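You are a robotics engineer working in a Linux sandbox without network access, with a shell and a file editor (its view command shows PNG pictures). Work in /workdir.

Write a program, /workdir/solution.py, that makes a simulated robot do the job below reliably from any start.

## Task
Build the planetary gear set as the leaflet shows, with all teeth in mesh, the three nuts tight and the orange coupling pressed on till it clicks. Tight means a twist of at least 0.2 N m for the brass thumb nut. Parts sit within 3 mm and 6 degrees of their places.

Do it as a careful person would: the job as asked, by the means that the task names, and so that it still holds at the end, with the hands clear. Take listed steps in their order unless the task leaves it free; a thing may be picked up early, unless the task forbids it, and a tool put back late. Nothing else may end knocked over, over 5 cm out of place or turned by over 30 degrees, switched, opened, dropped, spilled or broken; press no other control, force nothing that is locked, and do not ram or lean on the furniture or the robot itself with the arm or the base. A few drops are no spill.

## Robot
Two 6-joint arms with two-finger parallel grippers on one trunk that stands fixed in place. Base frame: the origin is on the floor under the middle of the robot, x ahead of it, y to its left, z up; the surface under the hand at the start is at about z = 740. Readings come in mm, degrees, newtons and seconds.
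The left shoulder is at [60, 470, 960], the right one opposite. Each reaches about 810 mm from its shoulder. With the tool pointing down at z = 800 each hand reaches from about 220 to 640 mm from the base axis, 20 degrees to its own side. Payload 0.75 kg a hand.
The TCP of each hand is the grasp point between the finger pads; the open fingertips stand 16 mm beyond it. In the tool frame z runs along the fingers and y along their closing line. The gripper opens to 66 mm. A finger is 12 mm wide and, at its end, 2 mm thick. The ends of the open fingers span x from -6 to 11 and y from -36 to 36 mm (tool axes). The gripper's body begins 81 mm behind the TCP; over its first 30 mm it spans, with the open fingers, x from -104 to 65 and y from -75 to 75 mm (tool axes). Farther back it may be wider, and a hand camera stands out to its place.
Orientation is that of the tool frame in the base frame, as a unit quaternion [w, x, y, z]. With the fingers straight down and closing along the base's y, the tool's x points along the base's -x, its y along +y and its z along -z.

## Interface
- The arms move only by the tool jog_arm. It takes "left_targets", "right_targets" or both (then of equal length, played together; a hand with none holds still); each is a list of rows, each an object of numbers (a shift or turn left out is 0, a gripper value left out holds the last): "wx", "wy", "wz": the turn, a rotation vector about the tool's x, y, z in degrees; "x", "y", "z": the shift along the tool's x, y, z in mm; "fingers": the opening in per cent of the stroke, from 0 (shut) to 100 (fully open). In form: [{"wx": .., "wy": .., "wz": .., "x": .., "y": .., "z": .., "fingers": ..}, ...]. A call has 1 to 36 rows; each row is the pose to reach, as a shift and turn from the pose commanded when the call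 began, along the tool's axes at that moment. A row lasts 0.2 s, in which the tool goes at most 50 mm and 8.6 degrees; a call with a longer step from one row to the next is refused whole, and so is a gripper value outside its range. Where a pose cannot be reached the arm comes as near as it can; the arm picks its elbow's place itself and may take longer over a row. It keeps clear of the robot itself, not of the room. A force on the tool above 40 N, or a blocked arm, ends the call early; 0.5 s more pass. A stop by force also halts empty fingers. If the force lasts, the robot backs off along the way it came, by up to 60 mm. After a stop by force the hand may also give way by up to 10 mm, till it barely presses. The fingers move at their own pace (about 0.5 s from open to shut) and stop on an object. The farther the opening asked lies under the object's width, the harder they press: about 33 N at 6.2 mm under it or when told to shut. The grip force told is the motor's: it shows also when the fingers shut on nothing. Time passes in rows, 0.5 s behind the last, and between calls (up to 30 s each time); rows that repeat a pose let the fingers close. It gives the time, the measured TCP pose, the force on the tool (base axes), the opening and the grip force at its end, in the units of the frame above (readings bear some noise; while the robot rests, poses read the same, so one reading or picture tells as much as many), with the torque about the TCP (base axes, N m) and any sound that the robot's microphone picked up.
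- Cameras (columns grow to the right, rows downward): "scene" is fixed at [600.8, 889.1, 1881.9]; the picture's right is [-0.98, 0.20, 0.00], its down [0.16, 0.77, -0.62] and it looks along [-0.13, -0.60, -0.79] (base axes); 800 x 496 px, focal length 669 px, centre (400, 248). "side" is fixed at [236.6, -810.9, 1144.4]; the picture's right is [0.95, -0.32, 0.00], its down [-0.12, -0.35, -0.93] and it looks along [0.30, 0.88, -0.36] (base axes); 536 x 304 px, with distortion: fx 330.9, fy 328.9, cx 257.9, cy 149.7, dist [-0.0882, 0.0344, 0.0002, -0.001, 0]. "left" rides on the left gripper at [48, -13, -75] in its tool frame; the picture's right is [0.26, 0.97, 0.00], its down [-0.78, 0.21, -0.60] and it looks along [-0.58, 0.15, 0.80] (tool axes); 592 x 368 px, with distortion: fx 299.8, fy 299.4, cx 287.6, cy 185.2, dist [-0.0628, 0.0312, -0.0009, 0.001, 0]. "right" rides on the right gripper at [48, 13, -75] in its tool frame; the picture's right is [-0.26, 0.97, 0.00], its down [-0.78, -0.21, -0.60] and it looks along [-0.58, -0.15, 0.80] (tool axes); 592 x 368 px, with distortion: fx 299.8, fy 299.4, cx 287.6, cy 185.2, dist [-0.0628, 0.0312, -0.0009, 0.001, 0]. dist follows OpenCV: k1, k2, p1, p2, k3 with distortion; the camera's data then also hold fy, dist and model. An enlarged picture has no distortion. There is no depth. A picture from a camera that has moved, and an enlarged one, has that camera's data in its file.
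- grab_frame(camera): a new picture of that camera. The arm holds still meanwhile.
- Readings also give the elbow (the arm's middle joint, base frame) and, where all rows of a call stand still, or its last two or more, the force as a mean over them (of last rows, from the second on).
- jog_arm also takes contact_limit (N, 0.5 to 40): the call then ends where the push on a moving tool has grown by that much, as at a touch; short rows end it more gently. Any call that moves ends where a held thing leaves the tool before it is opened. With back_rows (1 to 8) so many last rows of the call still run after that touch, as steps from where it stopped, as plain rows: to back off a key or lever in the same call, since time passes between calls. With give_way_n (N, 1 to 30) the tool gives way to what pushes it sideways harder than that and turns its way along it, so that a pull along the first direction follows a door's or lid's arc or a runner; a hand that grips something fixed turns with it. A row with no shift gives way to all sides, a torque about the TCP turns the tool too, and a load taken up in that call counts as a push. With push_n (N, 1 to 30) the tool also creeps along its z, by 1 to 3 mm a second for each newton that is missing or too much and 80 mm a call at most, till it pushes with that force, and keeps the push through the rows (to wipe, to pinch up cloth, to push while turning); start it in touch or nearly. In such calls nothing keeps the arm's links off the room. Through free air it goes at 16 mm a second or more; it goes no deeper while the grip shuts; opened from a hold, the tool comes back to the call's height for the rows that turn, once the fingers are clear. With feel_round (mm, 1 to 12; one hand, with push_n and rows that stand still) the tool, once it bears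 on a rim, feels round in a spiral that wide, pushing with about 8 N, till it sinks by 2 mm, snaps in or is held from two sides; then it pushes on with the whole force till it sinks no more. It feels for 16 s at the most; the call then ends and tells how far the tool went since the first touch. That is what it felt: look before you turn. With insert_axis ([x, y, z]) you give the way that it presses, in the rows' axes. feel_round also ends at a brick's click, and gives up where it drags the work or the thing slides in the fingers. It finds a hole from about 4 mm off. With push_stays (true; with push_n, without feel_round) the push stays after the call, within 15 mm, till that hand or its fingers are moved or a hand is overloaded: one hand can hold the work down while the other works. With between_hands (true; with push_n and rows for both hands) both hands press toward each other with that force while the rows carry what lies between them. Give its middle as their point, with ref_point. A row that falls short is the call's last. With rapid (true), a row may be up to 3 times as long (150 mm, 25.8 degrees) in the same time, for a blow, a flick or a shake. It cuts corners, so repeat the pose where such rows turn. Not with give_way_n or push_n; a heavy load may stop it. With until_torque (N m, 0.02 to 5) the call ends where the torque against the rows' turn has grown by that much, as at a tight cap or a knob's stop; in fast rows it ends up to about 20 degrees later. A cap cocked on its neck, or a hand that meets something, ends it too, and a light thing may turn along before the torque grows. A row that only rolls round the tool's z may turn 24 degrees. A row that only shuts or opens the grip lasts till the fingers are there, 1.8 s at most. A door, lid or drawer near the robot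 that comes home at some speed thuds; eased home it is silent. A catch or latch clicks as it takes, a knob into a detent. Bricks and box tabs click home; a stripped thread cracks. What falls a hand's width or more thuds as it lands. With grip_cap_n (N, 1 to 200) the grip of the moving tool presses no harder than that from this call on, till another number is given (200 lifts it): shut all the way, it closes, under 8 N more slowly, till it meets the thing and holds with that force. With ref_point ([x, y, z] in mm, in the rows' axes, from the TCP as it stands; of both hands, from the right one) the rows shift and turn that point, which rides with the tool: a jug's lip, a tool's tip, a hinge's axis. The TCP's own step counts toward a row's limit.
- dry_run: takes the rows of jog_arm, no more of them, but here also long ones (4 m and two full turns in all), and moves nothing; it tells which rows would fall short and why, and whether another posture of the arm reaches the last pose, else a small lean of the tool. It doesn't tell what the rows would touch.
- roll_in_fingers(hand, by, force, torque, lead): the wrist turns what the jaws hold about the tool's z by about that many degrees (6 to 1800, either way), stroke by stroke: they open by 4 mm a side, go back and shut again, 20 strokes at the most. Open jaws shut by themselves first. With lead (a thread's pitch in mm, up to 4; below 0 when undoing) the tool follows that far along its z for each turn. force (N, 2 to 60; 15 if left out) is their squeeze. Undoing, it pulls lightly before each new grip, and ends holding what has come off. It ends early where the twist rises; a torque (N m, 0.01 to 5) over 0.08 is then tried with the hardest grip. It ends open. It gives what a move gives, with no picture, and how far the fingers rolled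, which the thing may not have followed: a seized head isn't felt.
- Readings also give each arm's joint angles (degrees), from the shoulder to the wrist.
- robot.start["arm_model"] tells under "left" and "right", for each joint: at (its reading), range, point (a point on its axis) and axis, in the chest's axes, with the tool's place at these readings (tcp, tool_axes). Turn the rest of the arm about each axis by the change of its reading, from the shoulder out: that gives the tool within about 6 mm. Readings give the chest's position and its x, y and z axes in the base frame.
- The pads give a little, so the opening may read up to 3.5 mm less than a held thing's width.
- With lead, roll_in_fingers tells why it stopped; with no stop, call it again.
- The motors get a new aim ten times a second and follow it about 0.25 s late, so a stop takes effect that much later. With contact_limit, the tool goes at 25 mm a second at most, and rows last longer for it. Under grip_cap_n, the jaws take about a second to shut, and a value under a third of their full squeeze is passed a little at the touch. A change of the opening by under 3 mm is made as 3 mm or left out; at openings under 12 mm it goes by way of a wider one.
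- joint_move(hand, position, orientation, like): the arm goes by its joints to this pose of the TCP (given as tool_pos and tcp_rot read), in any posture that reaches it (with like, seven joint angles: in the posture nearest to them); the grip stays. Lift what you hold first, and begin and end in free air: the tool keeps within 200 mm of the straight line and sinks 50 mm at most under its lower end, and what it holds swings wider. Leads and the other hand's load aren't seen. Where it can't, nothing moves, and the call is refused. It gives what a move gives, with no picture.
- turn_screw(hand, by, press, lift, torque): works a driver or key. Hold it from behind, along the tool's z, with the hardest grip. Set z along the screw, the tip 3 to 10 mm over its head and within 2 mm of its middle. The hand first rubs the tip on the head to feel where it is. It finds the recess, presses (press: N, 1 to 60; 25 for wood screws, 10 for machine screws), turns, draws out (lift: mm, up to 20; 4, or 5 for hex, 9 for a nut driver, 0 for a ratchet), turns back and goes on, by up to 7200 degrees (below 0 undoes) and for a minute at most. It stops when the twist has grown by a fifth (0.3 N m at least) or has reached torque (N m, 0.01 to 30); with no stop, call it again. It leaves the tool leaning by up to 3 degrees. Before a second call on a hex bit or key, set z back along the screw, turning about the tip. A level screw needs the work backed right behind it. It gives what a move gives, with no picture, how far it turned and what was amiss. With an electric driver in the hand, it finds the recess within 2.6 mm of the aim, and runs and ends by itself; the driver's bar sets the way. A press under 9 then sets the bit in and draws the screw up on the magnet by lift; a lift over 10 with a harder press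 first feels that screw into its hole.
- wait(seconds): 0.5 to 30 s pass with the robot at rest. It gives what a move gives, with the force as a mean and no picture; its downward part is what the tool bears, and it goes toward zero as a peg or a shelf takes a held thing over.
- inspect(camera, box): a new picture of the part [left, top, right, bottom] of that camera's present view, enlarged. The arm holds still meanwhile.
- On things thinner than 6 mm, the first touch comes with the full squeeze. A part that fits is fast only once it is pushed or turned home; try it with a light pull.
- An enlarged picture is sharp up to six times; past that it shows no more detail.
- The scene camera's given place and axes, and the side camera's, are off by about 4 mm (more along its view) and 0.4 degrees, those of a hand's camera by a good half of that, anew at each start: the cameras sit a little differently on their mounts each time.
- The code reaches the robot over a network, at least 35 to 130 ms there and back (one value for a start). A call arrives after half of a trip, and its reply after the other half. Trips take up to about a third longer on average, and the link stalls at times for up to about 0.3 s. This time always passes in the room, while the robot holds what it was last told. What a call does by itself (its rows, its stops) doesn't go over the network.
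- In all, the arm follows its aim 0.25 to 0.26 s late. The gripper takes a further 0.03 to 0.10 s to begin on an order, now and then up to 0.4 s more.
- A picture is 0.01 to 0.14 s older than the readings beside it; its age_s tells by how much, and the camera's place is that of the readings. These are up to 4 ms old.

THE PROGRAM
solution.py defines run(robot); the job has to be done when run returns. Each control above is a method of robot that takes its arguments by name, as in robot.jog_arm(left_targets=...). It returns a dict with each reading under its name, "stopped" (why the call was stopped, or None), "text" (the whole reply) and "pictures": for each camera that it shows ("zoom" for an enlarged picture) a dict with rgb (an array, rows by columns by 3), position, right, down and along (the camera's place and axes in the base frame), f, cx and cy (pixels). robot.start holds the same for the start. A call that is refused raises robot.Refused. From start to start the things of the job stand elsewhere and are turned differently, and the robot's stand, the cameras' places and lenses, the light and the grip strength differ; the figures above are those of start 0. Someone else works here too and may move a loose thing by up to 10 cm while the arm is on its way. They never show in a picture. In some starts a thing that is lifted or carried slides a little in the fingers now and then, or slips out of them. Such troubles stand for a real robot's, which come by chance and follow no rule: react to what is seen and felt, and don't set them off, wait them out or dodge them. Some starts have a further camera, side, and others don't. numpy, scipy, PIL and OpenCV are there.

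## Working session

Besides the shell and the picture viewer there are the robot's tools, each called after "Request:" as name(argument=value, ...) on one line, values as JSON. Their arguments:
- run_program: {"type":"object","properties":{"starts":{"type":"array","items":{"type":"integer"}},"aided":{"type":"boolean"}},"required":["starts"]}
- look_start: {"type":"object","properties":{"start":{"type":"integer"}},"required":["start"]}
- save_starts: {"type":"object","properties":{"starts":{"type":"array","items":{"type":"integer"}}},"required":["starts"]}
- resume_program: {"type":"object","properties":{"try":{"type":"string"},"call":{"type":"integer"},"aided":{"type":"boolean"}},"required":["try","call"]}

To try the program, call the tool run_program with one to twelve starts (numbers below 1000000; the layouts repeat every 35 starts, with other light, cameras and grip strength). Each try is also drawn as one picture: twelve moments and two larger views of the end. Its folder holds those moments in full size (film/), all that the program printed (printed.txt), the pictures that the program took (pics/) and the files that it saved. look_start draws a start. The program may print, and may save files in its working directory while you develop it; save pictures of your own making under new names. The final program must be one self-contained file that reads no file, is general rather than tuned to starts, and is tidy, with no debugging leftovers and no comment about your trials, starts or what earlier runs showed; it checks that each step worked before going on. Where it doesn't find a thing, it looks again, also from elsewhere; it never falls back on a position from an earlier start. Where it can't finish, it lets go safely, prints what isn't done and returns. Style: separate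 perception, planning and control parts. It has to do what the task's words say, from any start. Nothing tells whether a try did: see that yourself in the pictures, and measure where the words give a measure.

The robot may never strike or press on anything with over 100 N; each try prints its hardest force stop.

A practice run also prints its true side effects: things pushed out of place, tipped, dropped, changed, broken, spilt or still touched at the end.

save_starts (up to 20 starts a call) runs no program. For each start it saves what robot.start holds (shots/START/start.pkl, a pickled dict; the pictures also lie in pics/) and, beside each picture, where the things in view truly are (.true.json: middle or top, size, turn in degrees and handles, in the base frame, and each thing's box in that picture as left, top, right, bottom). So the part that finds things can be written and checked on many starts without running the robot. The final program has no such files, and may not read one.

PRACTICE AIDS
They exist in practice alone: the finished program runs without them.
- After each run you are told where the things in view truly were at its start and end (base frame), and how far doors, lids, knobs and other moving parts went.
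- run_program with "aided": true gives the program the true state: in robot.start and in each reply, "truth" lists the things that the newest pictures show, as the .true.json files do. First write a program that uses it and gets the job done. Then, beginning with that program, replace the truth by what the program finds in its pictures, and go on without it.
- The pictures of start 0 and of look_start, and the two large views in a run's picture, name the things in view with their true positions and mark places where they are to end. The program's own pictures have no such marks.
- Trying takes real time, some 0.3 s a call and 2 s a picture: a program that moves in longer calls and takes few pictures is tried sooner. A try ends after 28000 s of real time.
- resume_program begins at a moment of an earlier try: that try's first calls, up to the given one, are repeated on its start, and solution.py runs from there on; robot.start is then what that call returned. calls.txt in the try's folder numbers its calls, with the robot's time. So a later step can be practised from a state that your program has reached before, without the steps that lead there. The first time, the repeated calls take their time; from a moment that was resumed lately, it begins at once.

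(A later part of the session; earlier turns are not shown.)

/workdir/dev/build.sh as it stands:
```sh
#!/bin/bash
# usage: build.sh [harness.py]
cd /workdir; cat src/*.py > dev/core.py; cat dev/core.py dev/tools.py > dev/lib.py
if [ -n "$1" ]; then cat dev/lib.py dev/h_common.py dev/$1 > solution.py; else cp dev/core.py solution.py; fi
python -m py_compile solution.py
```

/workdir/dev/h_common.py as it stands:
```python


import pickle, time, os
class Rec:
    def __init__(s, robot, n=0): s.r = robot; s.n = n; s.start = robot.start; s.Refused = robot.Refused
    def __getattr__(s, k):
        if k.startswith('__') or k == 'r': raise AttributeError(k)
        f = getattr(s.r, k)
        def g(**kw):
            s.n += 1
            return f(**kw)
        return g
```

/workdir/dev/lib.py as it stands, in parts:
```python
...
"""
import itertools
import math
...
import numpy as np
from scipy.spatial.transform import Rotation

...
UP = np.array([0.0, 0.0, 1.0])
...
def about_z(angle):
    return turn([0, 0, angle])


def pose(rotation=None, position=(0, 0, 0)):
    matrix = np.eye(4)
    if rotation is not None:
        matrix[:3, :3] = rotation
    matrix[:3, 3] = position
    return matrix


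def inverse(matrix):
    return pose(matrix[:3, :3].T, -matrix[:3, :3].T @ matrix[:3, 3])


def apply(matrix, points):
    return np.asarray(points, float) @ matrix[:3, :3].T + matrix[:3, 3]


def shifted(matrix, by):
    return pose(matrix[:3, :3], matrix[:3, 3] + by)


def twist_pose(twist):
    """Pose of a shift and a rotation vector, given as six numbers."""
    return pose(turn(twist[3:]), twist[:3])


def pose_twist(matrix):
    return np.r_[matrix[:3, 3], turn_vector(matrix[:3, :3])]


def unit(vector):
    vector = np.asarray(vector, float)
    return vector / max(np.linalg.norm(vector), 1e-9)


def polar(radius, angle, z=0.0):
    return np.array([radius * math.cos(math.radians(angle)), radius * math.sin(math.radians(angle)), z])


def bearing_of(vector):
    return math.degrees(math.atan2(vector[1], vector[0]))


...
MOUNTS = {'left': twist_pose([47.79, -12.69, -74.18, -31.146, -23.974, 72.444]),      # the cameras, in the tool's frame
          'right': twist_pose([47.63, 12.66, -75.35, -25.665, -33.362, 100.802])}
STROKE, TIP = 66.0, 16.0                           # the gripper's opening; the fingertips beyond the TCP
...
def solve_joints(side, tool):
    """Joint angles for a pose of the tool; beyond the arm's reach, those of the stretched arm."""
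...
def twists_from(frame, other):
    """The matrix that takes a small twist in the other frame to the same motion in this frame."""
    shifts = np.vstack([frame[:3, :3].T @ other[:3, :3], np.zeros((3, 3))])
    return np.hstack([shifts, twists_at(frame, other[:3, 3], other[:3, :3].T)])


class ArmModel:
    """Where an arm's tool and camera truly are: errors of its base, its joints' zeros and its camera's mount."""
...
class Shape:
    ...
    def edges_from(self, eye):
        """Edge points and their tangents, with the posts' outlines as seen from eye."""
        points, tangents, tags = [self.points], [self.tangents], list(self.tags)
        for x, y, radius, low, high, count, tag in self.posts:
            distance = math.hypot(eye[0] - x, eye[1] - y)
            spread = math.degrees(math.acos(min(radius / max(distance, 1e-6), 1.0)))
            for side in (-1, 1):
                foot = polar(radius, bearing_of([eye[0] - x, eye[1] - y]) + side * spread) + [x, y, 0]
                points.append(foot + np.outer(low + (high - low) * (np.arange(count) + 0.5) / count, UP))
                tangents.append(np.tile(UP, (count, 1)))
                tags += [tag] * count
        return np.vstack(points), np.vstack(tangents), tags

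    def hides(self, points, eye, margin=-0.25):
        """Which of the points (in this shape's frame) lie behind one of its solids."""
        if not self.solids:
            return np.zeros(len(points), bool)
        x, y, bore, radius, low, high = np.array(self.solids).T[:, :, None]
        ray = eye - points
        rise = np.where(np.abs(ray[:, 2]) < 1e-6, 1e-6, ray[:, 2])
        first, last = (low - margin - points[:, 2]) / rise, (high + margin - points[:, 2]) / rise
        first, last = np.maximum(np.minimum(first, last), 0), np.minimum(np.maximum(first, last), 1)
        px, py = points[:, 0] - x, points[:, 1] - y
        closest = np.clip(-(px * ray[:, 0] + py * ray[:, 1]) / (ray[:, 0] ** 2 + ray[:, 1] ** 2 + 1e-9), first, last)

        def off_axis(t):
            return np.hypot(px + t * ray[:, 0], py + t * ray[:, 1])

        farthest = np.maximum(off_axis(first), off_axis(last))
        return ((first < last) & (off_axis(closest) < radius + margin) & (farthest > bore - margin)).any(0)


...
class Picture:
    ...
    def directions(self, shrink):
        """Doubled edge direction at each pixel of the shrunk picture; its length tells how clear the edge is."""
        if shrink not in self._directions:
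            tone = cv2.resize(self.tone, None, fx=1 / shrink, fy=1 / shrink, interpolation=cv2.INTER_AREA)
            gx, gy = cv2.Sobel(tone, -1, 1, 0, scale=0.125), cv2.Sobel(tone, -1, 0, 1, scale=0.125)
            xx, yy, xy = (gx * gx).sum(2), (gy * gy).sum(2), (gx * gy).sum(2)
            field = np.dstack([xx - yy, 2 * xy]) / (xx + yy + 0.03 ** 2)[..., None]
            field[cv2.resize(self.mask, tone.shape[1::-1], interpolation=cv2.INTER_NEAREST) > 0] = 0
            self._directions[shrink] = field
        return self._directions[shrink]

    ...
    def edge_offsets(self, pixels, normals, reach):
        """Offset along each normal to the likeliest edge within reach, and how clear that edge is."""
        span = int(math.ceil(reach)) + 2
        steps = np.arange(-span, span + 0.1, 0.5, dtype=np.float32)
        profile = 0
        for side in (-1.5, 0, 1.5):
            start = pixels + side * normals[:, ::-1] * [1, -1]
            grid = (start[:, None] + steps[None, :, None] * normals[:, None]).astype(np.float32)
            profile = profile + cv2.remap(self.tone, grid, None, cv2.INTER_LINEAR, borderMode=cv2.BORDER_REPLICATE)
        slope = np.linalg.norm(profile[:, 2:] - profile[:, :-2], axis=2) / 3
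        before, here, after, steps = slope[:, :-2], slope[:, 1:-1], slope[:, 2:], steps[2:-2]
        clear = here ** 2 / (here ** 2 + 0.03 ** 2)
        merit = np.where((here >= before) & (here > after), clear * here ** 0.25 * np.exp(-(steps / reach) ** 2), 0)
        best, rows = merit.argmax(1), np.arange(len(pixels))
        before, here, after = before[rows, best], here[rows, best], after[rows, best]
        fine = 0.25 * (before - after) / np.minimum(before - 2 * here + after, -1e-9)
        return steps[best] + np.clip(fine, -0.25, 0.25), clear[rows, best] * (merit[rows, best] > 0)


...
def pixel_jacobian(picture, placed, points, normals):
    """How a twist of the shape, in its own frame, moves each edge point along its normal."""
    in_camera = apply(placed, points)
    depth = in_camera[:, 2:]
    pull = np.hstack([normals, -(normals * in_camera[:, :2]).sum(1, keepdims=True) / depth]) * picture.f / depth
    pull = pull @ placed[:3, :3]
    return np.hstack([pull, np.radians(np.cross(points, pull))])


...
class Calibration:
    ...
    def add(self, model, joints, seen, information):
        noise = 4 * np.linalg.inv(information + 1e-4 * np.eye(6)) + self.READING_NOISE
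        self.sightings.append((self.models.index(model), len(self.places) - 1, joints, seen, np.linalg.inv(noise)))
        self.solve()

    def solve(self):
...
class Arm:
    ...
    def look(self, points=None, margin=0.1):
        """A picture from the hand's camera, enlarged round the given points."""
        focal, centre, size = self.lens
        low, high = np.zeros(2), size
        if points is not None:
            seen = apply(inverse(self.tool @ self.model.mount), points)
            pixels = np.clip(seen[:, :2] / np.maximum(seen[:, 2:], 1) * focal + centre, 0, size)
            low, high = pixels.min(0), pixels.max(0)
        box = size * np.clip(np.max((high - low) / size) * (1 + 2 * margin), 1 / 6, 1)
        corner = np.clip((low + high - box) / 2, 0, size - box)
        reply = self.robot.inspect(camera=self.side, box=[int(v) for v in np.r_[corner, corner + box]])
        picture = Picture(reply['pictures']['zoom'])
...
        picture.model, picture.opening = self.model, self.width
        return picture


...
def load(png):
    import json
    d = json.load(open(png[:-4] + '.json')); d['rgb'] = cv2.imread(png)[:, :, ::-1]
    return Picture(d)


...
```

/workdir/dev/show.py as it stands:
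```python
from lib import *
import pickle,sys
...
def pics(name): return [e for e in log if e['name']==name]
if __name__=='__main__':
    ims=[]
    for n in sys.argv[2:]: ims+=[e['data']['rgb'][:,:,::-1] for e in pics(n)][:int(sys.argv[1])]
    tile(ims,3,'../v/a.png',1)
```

```bash
cd /workdir; cat > src/c_shape.py <<'EOF'


# ======================================================================== the shapes of the parts and the gripper

class Shape:
    """What a thing looks like: its sharp edges, its round posts and the upright solids that it is made of."""

    def __init__(self):
        self.points, self.tangents = np.zeros((0, 3)), np.zeros((0, 3))
        self.posts, self.solids = [], []

    def _add(self, points, tangents):
        self.points, self.tangents = np.vstack([self.points, points]), np.vstack([self.tangents, tangents])
        return self

    def arc(self, radius, z, centre=(0, 0), start=0.0, end=360.0, count=32):
        angles = np.radians(start + (end - start) * (np.arange(count) + 0.5) / count)
        out = np.stack([np.cos(angles), np.sin(angles), 0 * angles], 1)
        return self._add(out * radius + [centre[0], centre[1], z], np.cross(UP, out))

    def arcs(self, *profile, count=32):
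        for radius, z in profile:
            self.arc(radius, z, count=count)
        return self

    def line(self, a, b, count=6):
        a, b = np.asarray(a, float), np.asarray(b, float)
        return self._add(a + (np.arange(count)[:, None] + 0.5) / count * (b - a), np.tile(unit(b - a), (count, 1)))

    def post(self, radius, low, high, centre=(0, 0), count=6):
        self.posts.append((centre[0], centre[1], radius, low, high, count))
        return self

    def solid(self, radius, low, high, centre=(0, 0), bore=0.0):
        self.solids.append((centre[0], centre[1], bore, radius, low, high))
        return self

    def include(self, other, where):
        """Takes in another shape that stands upright at this pose."""
        self._add(apply(where, other.points), other.tangents @ where[:3, :3].T)
        for x, y, radius, low, high, count in other.posts:
            self.post(radius, low + where[2, 3], high + where[2, 3], apply(where, [x, y, low]), count)
        for x, y, bore, radius, low, high in other.solids:
            self.solid(radius, low + where[2, 3], high + where[2, 3], apply(where, [x, y, low]), bore)
        return self

    @functools.cached_property
    def crown(self):
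        """Points all over the tops of the solids."""
        return np.array([polar(ring, angle, high) + [x, y, 0] for x, y, bore, radius, _, high in self.solids
                         for ring in np.linspace(radius, bore, math.ceil((radius - bore) / 7) + 1)
                         for angle in np.linspace(0, 360, int(ring * 1.5) + 2)[1:]])

    def edges_from(self, eye):
        """Edge points and their tangents, with the posts' outlines as seen from eye."""
        points, tangents = [self.points], [self.tangents]
        for x, y, radius, low, high, count in self.posts:
            distance = math.hypot(eye[0] - x, eye[1] - y)
            spread = math.degrees(math.acos(min(radius / max(distance, 1e-6), 1.0)))
            for side in (-1, 1):
                foot = polar(radius, bearing_of([eye[0] - x, eye[1] - y]) + side * spread) + [x, y, 0]
                points.append(foot + np.outer(low + (high - low) * (np.arange(count) + 0.5) / count, UP))
                tangents.append(np.tile(UP, (count, 1)))
        return np.vstack(points), np.vstack(tangents)

    def hides(self, points, eye, margin=-0.25):
        """Which of the points (in this shape's frame) lie behind one of its solids."""
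        if not self.solids:
            return np.zeros(len(points), bool)
        x, y, bore, radius, low, high = np.array(self.solids).T[:, :, None]
        ray = eye - points
        rise = np.where(np.abs(ray[:, 2]) < 1e-6, 1e-6, ray[:, 2])
        first, last = (low - margin - points[:, 2]) / rise, (high + margin - points[:, 2]) / rise
        first, last = np.maximum(np.minimum(first, last), 0), np.minimum(np.maximum(first, last), 1)
        px, py = points[:, 0] - x, points[:, 1] - y
        closest = np.clip(-(px * ray[:, 0] + py * ray[:, 1]) / (ray[:, 0] ** 2 + ray[:, 1] ** 2 + 1e-9), first, last)

        def off_axis(t):
            return np.hypot(px + t * ray[:, 0], py + t * ray[:, 1])

        farthest = np.maximum(off_axis(first), off_axis(last))
        return ((first < last) & (off_axis(closest) < radius + margin) & (farthest > bore - margin)).any(0)


class Block:
    """A convex piece of the gripper, given by sections (z, least x, most x, least y, most y)."""

    def __init__(self, *sections):
        self.corners = np.array([(x, y, z) for z, x0, x1, y0, y1 in sections for x in (x0, x1) for y in (y0, y1)], float)
        self.planes = np.unique(ConvexHull(self.corners).equations.round(5), axis=0)

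    def meets(self, points, rays, margin):
        """Which of the segments from the points along the rays come within margin of the block."""
        gap = points @ self.planes[:, :3].T + self.planes[:, 3] - margin
        rate = np.broadcast_to(rays @ self.planes[:, :3].T, gap.shape)
        crossing = -gap / np.where(np.abs(rate) < 1e-9, 1e-9, rate)
        return np.where(rate <= -1e-9, crossing, 0).max(1, initial=0) < np.where(rate > -1e-9, crossing, 1).min(1, initial=1)


class Gripper:
    """The gripper at one opening, in the tool's frame."""

    FINGER = Block((TIP, -2, 8, 0, 2), (-39, -22, 20, 7, 25), (-54, -27, 29, 7, 27), (-81, -22, 24, 7, 27))
    BODY = Block((-81, -104, 65, -75, 75), (-150, -104, 65, -75, 75))
    CAMERA = Block((-64, 35, 68, -28, 28), (-90, 35, 68, -28, 28))
    PINCH = np.array([3.0, 0.0, TIP - 3])            # the middle of the fingertips' hold

    def __init__(self, opening):
        self.opening = opening

    def fingers_meet(self, points, rays, margin):
        out = np.array([0, self.opening / 2, 0])
        return (self.FINGER.meets(points - out, rays, margin)
                | self.FINGER.meets(points * [1, -1, 1] - out, rays * [1, -1, 1], margin))

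    def hides(self, points, eye):
        return self.fingers_meet(points, eye - points, 0.8)

    def clearance(self, tool, points):
        """How far, in a few grades, the gripper stays from things that reach from the table up to these points."""
        points, down = apply(inverse(tool), points), -300 * tool[2, :3]
        for margin in (7.0, 4.0, 2.0, 0.7):
            points = points[self.fingers_meet(points, down, margin) | self.BODY.meets(points, down, 2 * margin)
                            | self.CAMERA.meets(points, down, 2 * margin)]
            if not len(points):
                return margin
        return 0.0
EOF
cat > src/d_parts.py <<'EOF'


STUDS = [polar(66, angle)[:2] for angle in (60, 180, 300)]
PIN_HOLES = [polar(30, angle)[:2] for angle in (0, 120, 240)]


def eared_disc(low, high, bore=0.0, hole=3.35):
    """The outline that housing, ring gear and cover share: a round wall with an ear for each stud."""
    shape = Shape().solid(56, low, high, bore=bore)
    for stud in STUDS:
        angle = bearing_of(stud)
        shape.arc(56, high, start=angle + 12, end=angle + 108, count=20)
        shape.arc(9.9, high, stud, angle - 90, angle + 90, count=8).arc(hole, high, stud, count=8)
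        shape.solid(10, low, high, stud, bore=hole).solid(6.5, low, high, stud * 56 / 66)
    return shape


def housing_shape():
    shape = eared_disc(0, 53.9, bore=46, hole=3).post(56, 14, 51, count=4)
    shape.arc(46, 53.9, count=60).arcs((46, 30.1), (21.4, 34.7), (25.7, 35.8), count=24).solid(25.7, 30, 35.8, bore=21.6)
    corners = [(-88, -80, 12), (80, -80, 12), (80, 80, 12), (-88, 80, 12)]
    for a, b in zip(corners, corners[1:] + corners[:1]):
        shape.line(a, b, count=10)
    for stud in STUDS:
        shape.post(3, 57, 97, stud, count=8).arc(1.95, 101, stud, count=6).solid(3, 54, 101, stud)
    return shape


def spider(shape, hub, end, low, high):
    """Adds the three arms of the carrier or its top."""
    for hole in PIN_HOLES:
        along = pose(about_z(bearing_of(hole)))
        for side in (-end, end):
            shape.line(apply(along, [hub, side, high]), apply(along, [27, side, high]), count=5)
        shape.solid(end, low, high, hole * 0.5).solid(end - 2, low, high, hole * 0.6)
    return shape


def carrier_shape():
    shape = Shape().arcs((4, 44.1), (6, 41), (10, 24.7), count=18).post(6, 26, 40, count=4)
    shape.solid(6, 25, 41).solid(4, 41, 44.1).solid(10, 0, 24.7).solid(16, 10, 15.2)
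    for hole in PIN_HOLES:
        shape.arc(5.15, 22.1, hole, count=12).arc(6.2, 23.1, hole, count=12).arc(10.05, 22.7, hole, count=20)
        shape.post(10, 11, 21, hole, count=3).solid(10, 10, 22.7, hole, bore=6.2)
    return spider(shape, 15, 9.5, 10, 15.2)


def carrier_top_shape():
    shape = Shape().arcs((9.5, 9.2), (15.05, 8.9), (9.5, 0.5), count=28).solid(15, 0, 8.9, bore=9.5)
    for hole in PIN_HOLES:
        angle = bearing_of(hole)
        shape.arc(5.45, 3.7, hole, count=16).arc(9.5, 3.7, hole, angle - 90, angle + 90, count=12)
        shape.solid(9.5, 0, 3.7, hole, bore=5.45)
        along = pose(about_z(angle))
        for side in (-9.5, 9.5):
            shape.line(apply(along, [14, side, 3.7]), apply(along, [30, side, 3.7]), count=5)
        shape.solid(7.5, 0, 3.7, hole * 0.57)
    return shape


def bearing_shape(bore, radius, height, seal):
    shape = Shape().arcs((bore + 0.75, height), (seal[0], height), (seal[1], height), (radius - 1.05, height))
    shape.arcs((radius, height - 1), (radius, 0.9), (bore, 0.9), count=24).post(radius, 2, height - 2, count=3)
    return shape.solid(radius, 0.9, height - 1, bore=bore)


class Kind:
    """A kind of part.

    grip: the width that the fingers hold and the height of their tips on the part;
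    seat: the height of its foot in the housing; stops: heights over the seat at which it is lined up on its way down;
    period: the turn after which it looks the same (0 for round parts).
    """

    def __init__(self, name, shape, grip=None, seat=0.0, stops=(), period=0, count=1):
        self.name, self.shape, self.grip, self.seat, self.stops = name, shape, grip, seat, stops
        self.period, self.count = period, count
        solids = np.array(shape.solids)
        self.radius, self.height = float(np.max(np.hypot(*solids.T[:2]) + solids[:, 3])), float(solids[:, 5].max())
        self.bounds = np.array([polar(self.radius, angle, z) for angle in range(0, 360, 45) for z in (0, self.height)])


HOUSING = Kind('gear housing', housing_shape(), grip=(10, 42), period=360)
LARGE_BEARING = Kind('large bearing', bearing_shape(10, 21, 12, (13.3, 17.8)), grip=(42, 6.5), seat=30, stops=(11,))
CARRIER = Kind('planet carrier', carrier_shape(), grip=(12, 29), seat=31, stops=(16,), period=120)
PIN = Kind('planet pin', Shape().arcs((3.55, 33), (5, 30.8), (5, 1.5), count=24).post(5, 3, 29, count=10)
           .solid(5, 1.5, 30.8).solid(3.55, 0, 33), grip=(10, 20), seat=47, stops=(12,), count=3)
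BUSH = Kind('bronze bush', Shape().arcs((5.35, 17.1), (7.2, 16.6), (11, 1.6)).post(7.2, 3, 15, count=5)
            .solid(7.2, 0, 16.6, bore=5.3).solid(11, 0, 1.6, bore=7), grip=(14.4, 7), seat=54, stops=(31,), count=3)
PLANET = Kind('planet gear', Shape().arcs((8.25, 15.2), (12.4, 15.2), count=40).arc(7.45, 1.7, count=16)
              .solid(12.4, 0, 15.2, bore=7.6).solid(17, 0, 12, bore=13), grip=(33, 4), seat=55.6, stops=(29, 19), count=3)
RING = Kind('ring gear', eared_disc(0, 18, bore=47.4).arc(47.4, 18, count=60).solid(48, 0, 15, bore=43.6),
            grip=(12, 5), seat=54, stops=(52,), period=120)
SUN = Kind('sun gear shaft', Shape().arcs((3.1, 70.9), (4.7, 68.6), (6.4, 59.8), (7.4, 58.4), (8.5, 20.8), count=20)
           .arc(12.4, 15.1, count=40).post(7.4, 23, 57, count=8).solid(3.1, 68, 70.9).solid(4.7, 58, 68.6)
           .solid(7.4, 20, 58.4).solid(8.5, 15, 20.8).solid(12.4, 0, 15.1).solid(17, 0, 12, bore=13),
           grip=(14.8, 34), seat=56, stops=(29,))
CARRIER_TOP = Kind('carrier top', carrier_top_shape(), grip=(30, 4.2), seat=71.3, stops=(61, 14), period=120)
COVER = Kind('housing cover', eared_disc(0, 19.3).arcs((8.95, 27.2), (17.7, 31.2), (22.9, 31.6)).arc(23, 19.4, count=20)
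             .solid(23, 19, 31.6, bore=17.8).solid(18, 19, 27.2, bore=9), grip=(46, 22), seat=72, stops=(46, 34), period=120)
SMALL_BEARING = Kind('small bearing', bearing_shape(7.5, 17.5, 11, (10.55, 14.65)), grip=(35, 5.3), seat=99.2, stops=(33, 21))
NUT = Kind('thumb nut', Shape().arcs((3.35, 15), (12, 15), count=36).post(12.9, 2, 13, count=4).solid(12.9, 1, 14, bore=3.3)
           .solid(12, 0, 15, bore=3.3), grip=(25.5, 4), seat=91.3, stops=(15,), count=3)
COUPLING = Kind('orange coupling', Shape().arcs((16.75, 29), (18.75, 27), (18.75, 17), count=40).post(18.75, 18, 26, count=3)
                .solid(16.75, 27, 29).solid(18.75, 17, 27).solid(11, 0, 17), grip=(37.5, 17), seat=116, stops=(16,))
LEAFLET = [LARGE_BEARING, CARRIER, PIN, BUSH, PLANET, RING, SUN, CARRIER_TOP, COVER, SMALL_BEARING, NUT, COUPLING]


class Thing:
    """One part, where it was last seen."""

    def __init__(self, kind, placed):
        self.kind, self.pose, self.mounted = kind, placed, False

    @property
    def position(self):
        return self.pose[:3, 3]

    @property
    def crown(self):
        return apply(self.pose, self.kind.shape.crown)

    @property
    def bounds(self):
        return apply(self.pose, self.kind.bounds)
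EOF
sed -i 's/^import itertools/import functools\nimport itertools/; s/^from scipy.spatial.transform/from scipy.spatial import ConvexHull\nfrom scipy.spatial.transform/' src/a_geometry.py
cat > src/e_fit.py <<'EOF'


# ======================================================================== perception

Fit = collections.namedtuple('Fit', 'pose score count information')


def looseness(spread, frame=np.eye(4), pivot=None):
    """Covariance of a twist in frame, for these spreads of shift and turn in the pivot's frame."""
    change = np.eye(6) if pivot is None else twists_from(frame, pivot)
    return change @ np.diag(np.square(spread)) @ change.T


class Picture:
    """An undistorted picture from a hand's camera, and the fitting of shapes to its edges."""

    def __init__(self, data, model, opening):
        self.rgb, self.model, self.gripper = data['rgb'], model, Gripper(opening)
        self.f, self.centre = float(data['f']), np.array([data['cx'] - 0.5, data['cy'] - 0.5])
        self.size = np.array(self.rgb.shape[1::-1])
        axes = Rotation.from_matrix(np.array([data['right'], data['down'], data['along']], float).T).as_matrix()
        self.joints = solve_joints(model.side, pose(axes, data['position']) @ inverse(MOUNTS[model.side]))
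        self.camera = model.tool(self.joints) @ model.mount
        self.tone = cv2.GaussianBlur(np.log(self.rgb.astype(np.float32) + 20), (0, 0), 0.9)
        self._directions = {}

    @property
    def tool(self):
        return self.camera @ inverse(self.model.mount)

    def pixels(self, points):
        points = apply(inverse(self.camera), points)
        return points[..., :2] / np.maximum(points[..., 2:], 1.0) * self.f + self.centre

    def on_level(self, pixel, z):
        """The point at height z that a pixel shows."""
        ray = self.camera[:3, :3] @ np.r_[(np.asarray(pixel) - self.centre) / self.f, 1.0]
        return self.camera[:3, 3] + ray * (z - self.camera[2, 3]) / min(ray[2], -0.05)

    def scale(self, point):
        """Pixels to the millimetre at a point."""
        return self.f / max(apply(inverse(self.camera), point)[2], 20.0)

    def inside(self, pixels):
        return ((pixels > 2) & (pixels < self.size - 3)).all(-1)

    @functools.cached_property
    def fingers(self):
        """Where the fingers cover the picture."""
        mask = np.zeros(self.rgb.shape[:2], np.uint8)
        for side in (1, -1):
            corners = (Gripper.FINGER.corners + [0, self.gripper.opening / 2, 0]) * [1, side, 1]
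            outline = np.clip(self.pixels(apply(self.tool, corners)), -3e4, 3e4).astype(np.int32)
            cv2.fillConvexPoly(mask, cv2.convexHull(outline), 1)
        return cv2.dilate(mask, np.ones((int(self.f / 40), int(self.f / 40)), np.uint8)) > 0

    def directions(self, shrink):
        """Doubled edge direction at each pixel of the shrunk picture; its length tells how clear the edge is."""
        if shrink not in self._directions:
            tone = cv2.resize(self.tone, None, fx=1 / shrink, fy=1 / shrink, interpolation=cv2.INTER_AREA)
            self._directions[shrink] = edge_directions(tone)
        return self._directions[shrink]

    def outline(self, shape, placed, hiders=()):
        """A shape's edge points (in its frame), their pixels and normals, and which of them are in sight."""
        eye = self.camera[:3, 3]
        points, tangents = shape.edges_from(apply(inverse(placed), eye))
        spots = apply(placed, points)
        pixels = self.pixels(spots)
        along = self.pixels(spots + 0.1 * tangents @ placed[:3, :3].T) - pixels
        normals = along[:, ::-1] * [1, -1] / np.maximum(np.linalg.norm(along, axis=1), 1e-9)[:, None]
        seen = (np.abs(pixels - self.size / 2) < self.size).all(1) & ((spots - eye) @ self.camera[:3, 2] > 10)
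        for other, where in [(shape, placed), (self.gripper, self.tool), *hiders]:
            back = inverse(where)
            seen[seen] = ~other.hides(apply(back, spots[seen]), apply(back, eye))
        return points, pixels, normals, seen

    def edge_offsets(self, pixels, normals, reach):
        """Offset along each normal to the likeliest edge within reach, and how clear that edge is."""
        span = int(math.ceil(reach)) + 2
        steps = np.arange(-span, span + 0.1, 0.5, dtype=np.float32)
        profile = 0
        for side in (-1.5, 0, 1.5):
            start = pixels + side * normals[:, ::-1] * [1, -1]
            grid = (start[:, None] + steps[None, :, None] * normals[:, None]).astype(np.float32)
            profile = profile + cv2.remap(self.tone, grid, None, cv2.INTER_LINEAR, borderMode=cv2.BORDER_REPLICATE)
        slope = np.linalg.norm(profile[:, 2:] - profile[:, :-2], axis=2) / 3
        before, here, after, steps = slope[:, :-2], slope[:, 1:-1], slope[:, 2:], steps[2:-2]
        clear = here ** 2 / (here ** 2 + 0.03 ** 2)
        merit = np.where((here >= before) & (here > after), clear * here ** 0.25 * np.exp(-(steps / reach) ** 2), 0)
        best, rows = merit.argmax(1), np.arange(len(pixels))
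        before, here, after = before[rows, best], here[rows, best], after[rows, best]
        fine = 0.25 * (before - after) / np.minimum(before - 2 * here + after, -1e-9)
        return steps[best] + np.clip(fine, -0.25, 0.25), clear[rows, best] * (merit[rows, best] > 0)

    def slide(self, shape, guesses, reach, hiders=(), keep=3):
        """Slides each guessed pose over its level, by up to reach; gives the poses that match the edges best."""
        scale = self.scale(guesses[0][:3, 3])
        shrink = 1 if scale < 2 else 2 if scale < 5 else 4
        field, span, found = self.directions(shrink), int(reach * scale / shrink) + 1, []
        for guess in guesses:
            points, pixels, normals, seen = self.outline(shape, guess, hiders)
            if seen.sum() < 8:
                continue
            cells, normals = np.round((pixels[seen] + 0.5) / shrink - 0.5).astype(int), normals[seen]
            low, high = cells.min(0), cells.max(0) + 1
            template = np.zeros((high[1] - low[1], high[0] - low[0], 2), np.float32)
            doubled = np.stack([normals[:, 0] ** 2 - normals[:, 1] ** 2, 2 * normals[:, 0] * normals[:, 1]], 1)
            np.add.at(template, (cells[:, 1] - low[1], cells[:, 0] - low[0]), doubled)
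            window = cv2.warpAffine(field, np.float32([[1, 0, span - low[0]], [0, 1, span - low[1]]]),
                                    tuple(int(v) for v in high - low + 2 * span), flags=cv2.INTER_NEAREST)
            scores = cv2.matchTemplate(window, template, cv2.TM_CCORR) / seen.sum()
            middle = apply(guess, points[seen].mean(0))
            for _ in range(keep):
                _, score, _, peak = cv2.minMaxLoc(scores)
                cv2.circle(scores, peak, 3, -1.0, -1)
                target = self.on_level(self.pixels(middle) + (np.array(peak) - span) * shrink, middle[2])
                found.append((score, shifted(guess, target - middle)))
        return [match[1] for match in sorted(found, key=lambda match: -match[0])[:keep]]

    def refine(self, shape, placed, loose, hiders=(), prior=None, reaches=(1.2, 0.8, 0.5, 0.3, 0.3)):
        """Draws a shape onto the picture's edges. It may leave its prior pose as the covariance loose allows."""
        prior, stiffness = placed if prior is None else prior, np.linalg.inv(loose)
        scale = self.scale(apply(placed, shape.points.mean(0)))
        for reach in np.clip(np.array(reaches) * scale, 2.0, 14.0):
            points, pixels, normals, seen = self.outline(shape, placed, hiders)
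            seen &= self.inside(pixels)
            if seen.sum() < 8:
                return Fit(placed, 0.0, 0, np.zeros((6, 6)))
            offsets, clear = self.edge_offsets(pixels[seen], normals[seen], reach)
            slope = self.pixel_slope(placed, points[seen], normals[seen])
            drift, step = pose_twist(inverse(prior) @ placed), np.zeros(6)
            for width in (reach, 0.6 * reach, 0.35 * reach):
                weights = clear / (1 + ((offsets - slope @ step) / width) ** 2) ** 2
                information = slope.T @ (slope * weights[:, None])
                step = np.linalg.solve(information + stiffness, slope.T @ (weights * offsets) - stiffness @ drift)
            placed = placed @ twist_pose(step)
        score = np.mean(clear * np.exp(-((offsets - slope @ step) / max(1.0, 0.15 * scale)) ** 2))
        return Fit(placed, float(score), int(seen.sum()), information)

    def pixel_slope(self, placed, points, normals):
        """How a twist of the shape, in its own frame, moves each edge point along its normal."""
        relative = inverse(self.camera) @ placed
        spots = apply(relative, points)
        depth = spots[:, 2:]
        pull = np.hstack([normals, -(normals * spots[:, :2]).sum(1, keepdims=True) / depth]) * self.f / depth
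        pull = pull @ relative[:3, :3]
        return np.hstack([pull, np.radians(np.cross(points, pull))])

    def search(self, shape, guesses, reach, spread, hiders=(), keep=3):
        """The best fit of a shape within reach of the guessed poses."""
        fits = [self.refine(shape, start, looseness(spread), hiders) for start in self.slide(shape, guesses, reach, hiders, keep)]
        return max(fits, key=merit_of, default=Fit(guesses[0], 0.0, 0, np.zeros((6, 6))))


def merit_of(fit):
    return fit.score * fit.count / (fit.count + 10)


def edge_directions(tone):
    gx, gy = cv2.Sobel(tone, -1, 1, 0, scale=0.125), cv2.Sobel(tone, -1, 0, 1, scale=0.125)
    xx, yy, xy = (gx * gx).sum(2), (gy * gy).sum(2), (gx * gy).sum(2)
    return np.dstack([xx - yy, 2 * xy]) / (xx + yy + 0.03 ** 2)[..., None]
EOF
sed -i 's/^import functools/import collections\nimport functools/' src/a_geometry.py
python - <<'EOF'
s=open('/workdir/src/j_arm.py').read()
s=s.replace("""        picture = Picture(reply['pictures']['zoom'])
        self.joints = picture.joints = solve_joints(self.side, picture.told @ inverse(MOUNTS[self.side]))
        picture.model, picture.opening = self.model, self.width
""","""        picture = Picture(reply['pictures']['zoom'], self.model, self.width)
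        self.joints = picture.joints
""")
open('/workdir/src/j_arm.py','w').write(s)
EOF
cat > dev/tools.py <<'EOF'


np.set_printoptions(linewidth=200, suppress=True, precision=2)
def draw(picture, shape, placed, image=None, colour=(255, 0, 255), hiders=()):
    image = picture.rgb[:, :, ::-1].copy() if image is None else image
    _, pixels, normals, seen = picture.outline(shape, placed, hiders)
    for p in pixels[seen & picture.inside(pixels)]:
        cv2.circle(image, tuple(np.round(p * 8).astype(int)), 7, colour, -1, cv2.LINE_AA, 3)
    return image
def tile(ims, cols, out, scale=1):
    h, w = ims[0].shape[:2]; h = int(h * scale); w = int(w * scale)
    L = [cv2.resize(i, (w, h), interpolation=cv2.INTER_AREA) for i in ims]
    while len(L) % cols: L.append(L[0] * 0)
    cv2.imwrite(out, np.vstack([np.hstack(L[i:i + cols]) for i in range(0, len(L), cols)]))
EOF
cp dev/lib.py dev/lib_old.py; sed -i 's/from lib import/from lib_old import/' dev/show.py; dev/build.sh; cd dev; cat > t.py <<'EOF'
from lib import *
import pickle,time
log=pickle.load(open('../runs/014_start0/log.pkl','rb'))
K=dict(housing=HOUSING,bearing=LARGE_BEARING,carrier=CARRIER,pin=PIN,bush=BUSH,planet=PLANET,sun=SUN,nut=NUT,ring=RING,top=CARRIER_TOP,small=SMALL_BEARING,coupling=COUPLING,cover=COVER)
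ims=[]
for n,k in K.items():
    out=[];t=time.time()
    for e in [e for e in log if e['name']==n][-5:]:
        m=ArmModel(e['side']); pic=Picture(e['data'],m,66); pic.camera=shifted(e['cam'],[0,0,.35])
        f=pic.search(k.shape,[e['guess']@pose(about_z(a)) for a in (-4,0,4)],30,(5,5,.4,.1,.1,5)); out.append([f.score,*f.pose[:2,3]])
    out=np.array(out); print(n,out[:,0],out[:,1:].mean(0),out[:,1:].std(0),'%.2f'%((time.time()-t)/len(out)),len(k.shape.crown),k.radius,k.height)
    ims.append(draw(pic,k.shape,f.pose))
tile(ims[1:],4,'../v/a.png',0.7)
EOF
OMP_NUM_THREADS=1 python t.py
```

```text
housing [0.82 0.8  0.76 0.81 0.81] [484.32  42.49] [0.29 0.94] 0.09 418 76.0 101.0
bearing [0.9  0.87 0.87 0.88 0.89] [432.8  237.72] [0.16 0.26] 0.04 72 21.0 11.0
carrier [0.74 0.73 0.79 0.76 0.76] [478.28 450.81] [0.17 0.22] 0.06 303 40.0 44.1
pin [0.78 0.74 0.76 0.75 0.71] [437.92 359.18] [0.21 0.21] 0.03 16 5.0 33.0
bush [0.9  0.82 0.82 0.85 0.91] [373.44 366.24] [0.11 0.25] 0.03 47 11.0 16.6
planet [0.9  0.87 0.82 0.84 0.9 ] [404.58 315.75] [0.26 0.26] 0.03 77 17.0 15.2
sun [0.79 0.73 0.78] [278.83 335.91] [0.22 0.1 ] 0.03 131 17.0 70.9
nut [0.95 0.92 0.88 0.92 0.89] [281.06 250.27] [0.16 0.26] 0.03 74 12.9 15.0
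ring [0.93 0.94 0.89 0.88 0.92] [ 526.03 -139.27] [0.11 0.25] 0.04 473 76.0 18.0
top [0.7  0.71 0.78 0.88 0.79] [ 600.62 -301.2 ] [0.22 0.19] 0.04 167 39.5 8.9
small [0.88 0.85 0.85 0.87 0.88] [ 508.88 -255.99] [0.15 0.26] 0.03 58 17.5 10.0
coupling [0.81 0.86 0.28] [ 294.73 -341.64] [0.37 0.36] 0.03 139 18.75 29.0
cover [0.75 0.78 0.79 0.82 0.82] [ 313.41 -167.75] [0.31 0.49] 0.04 609 76.0 31.6
```

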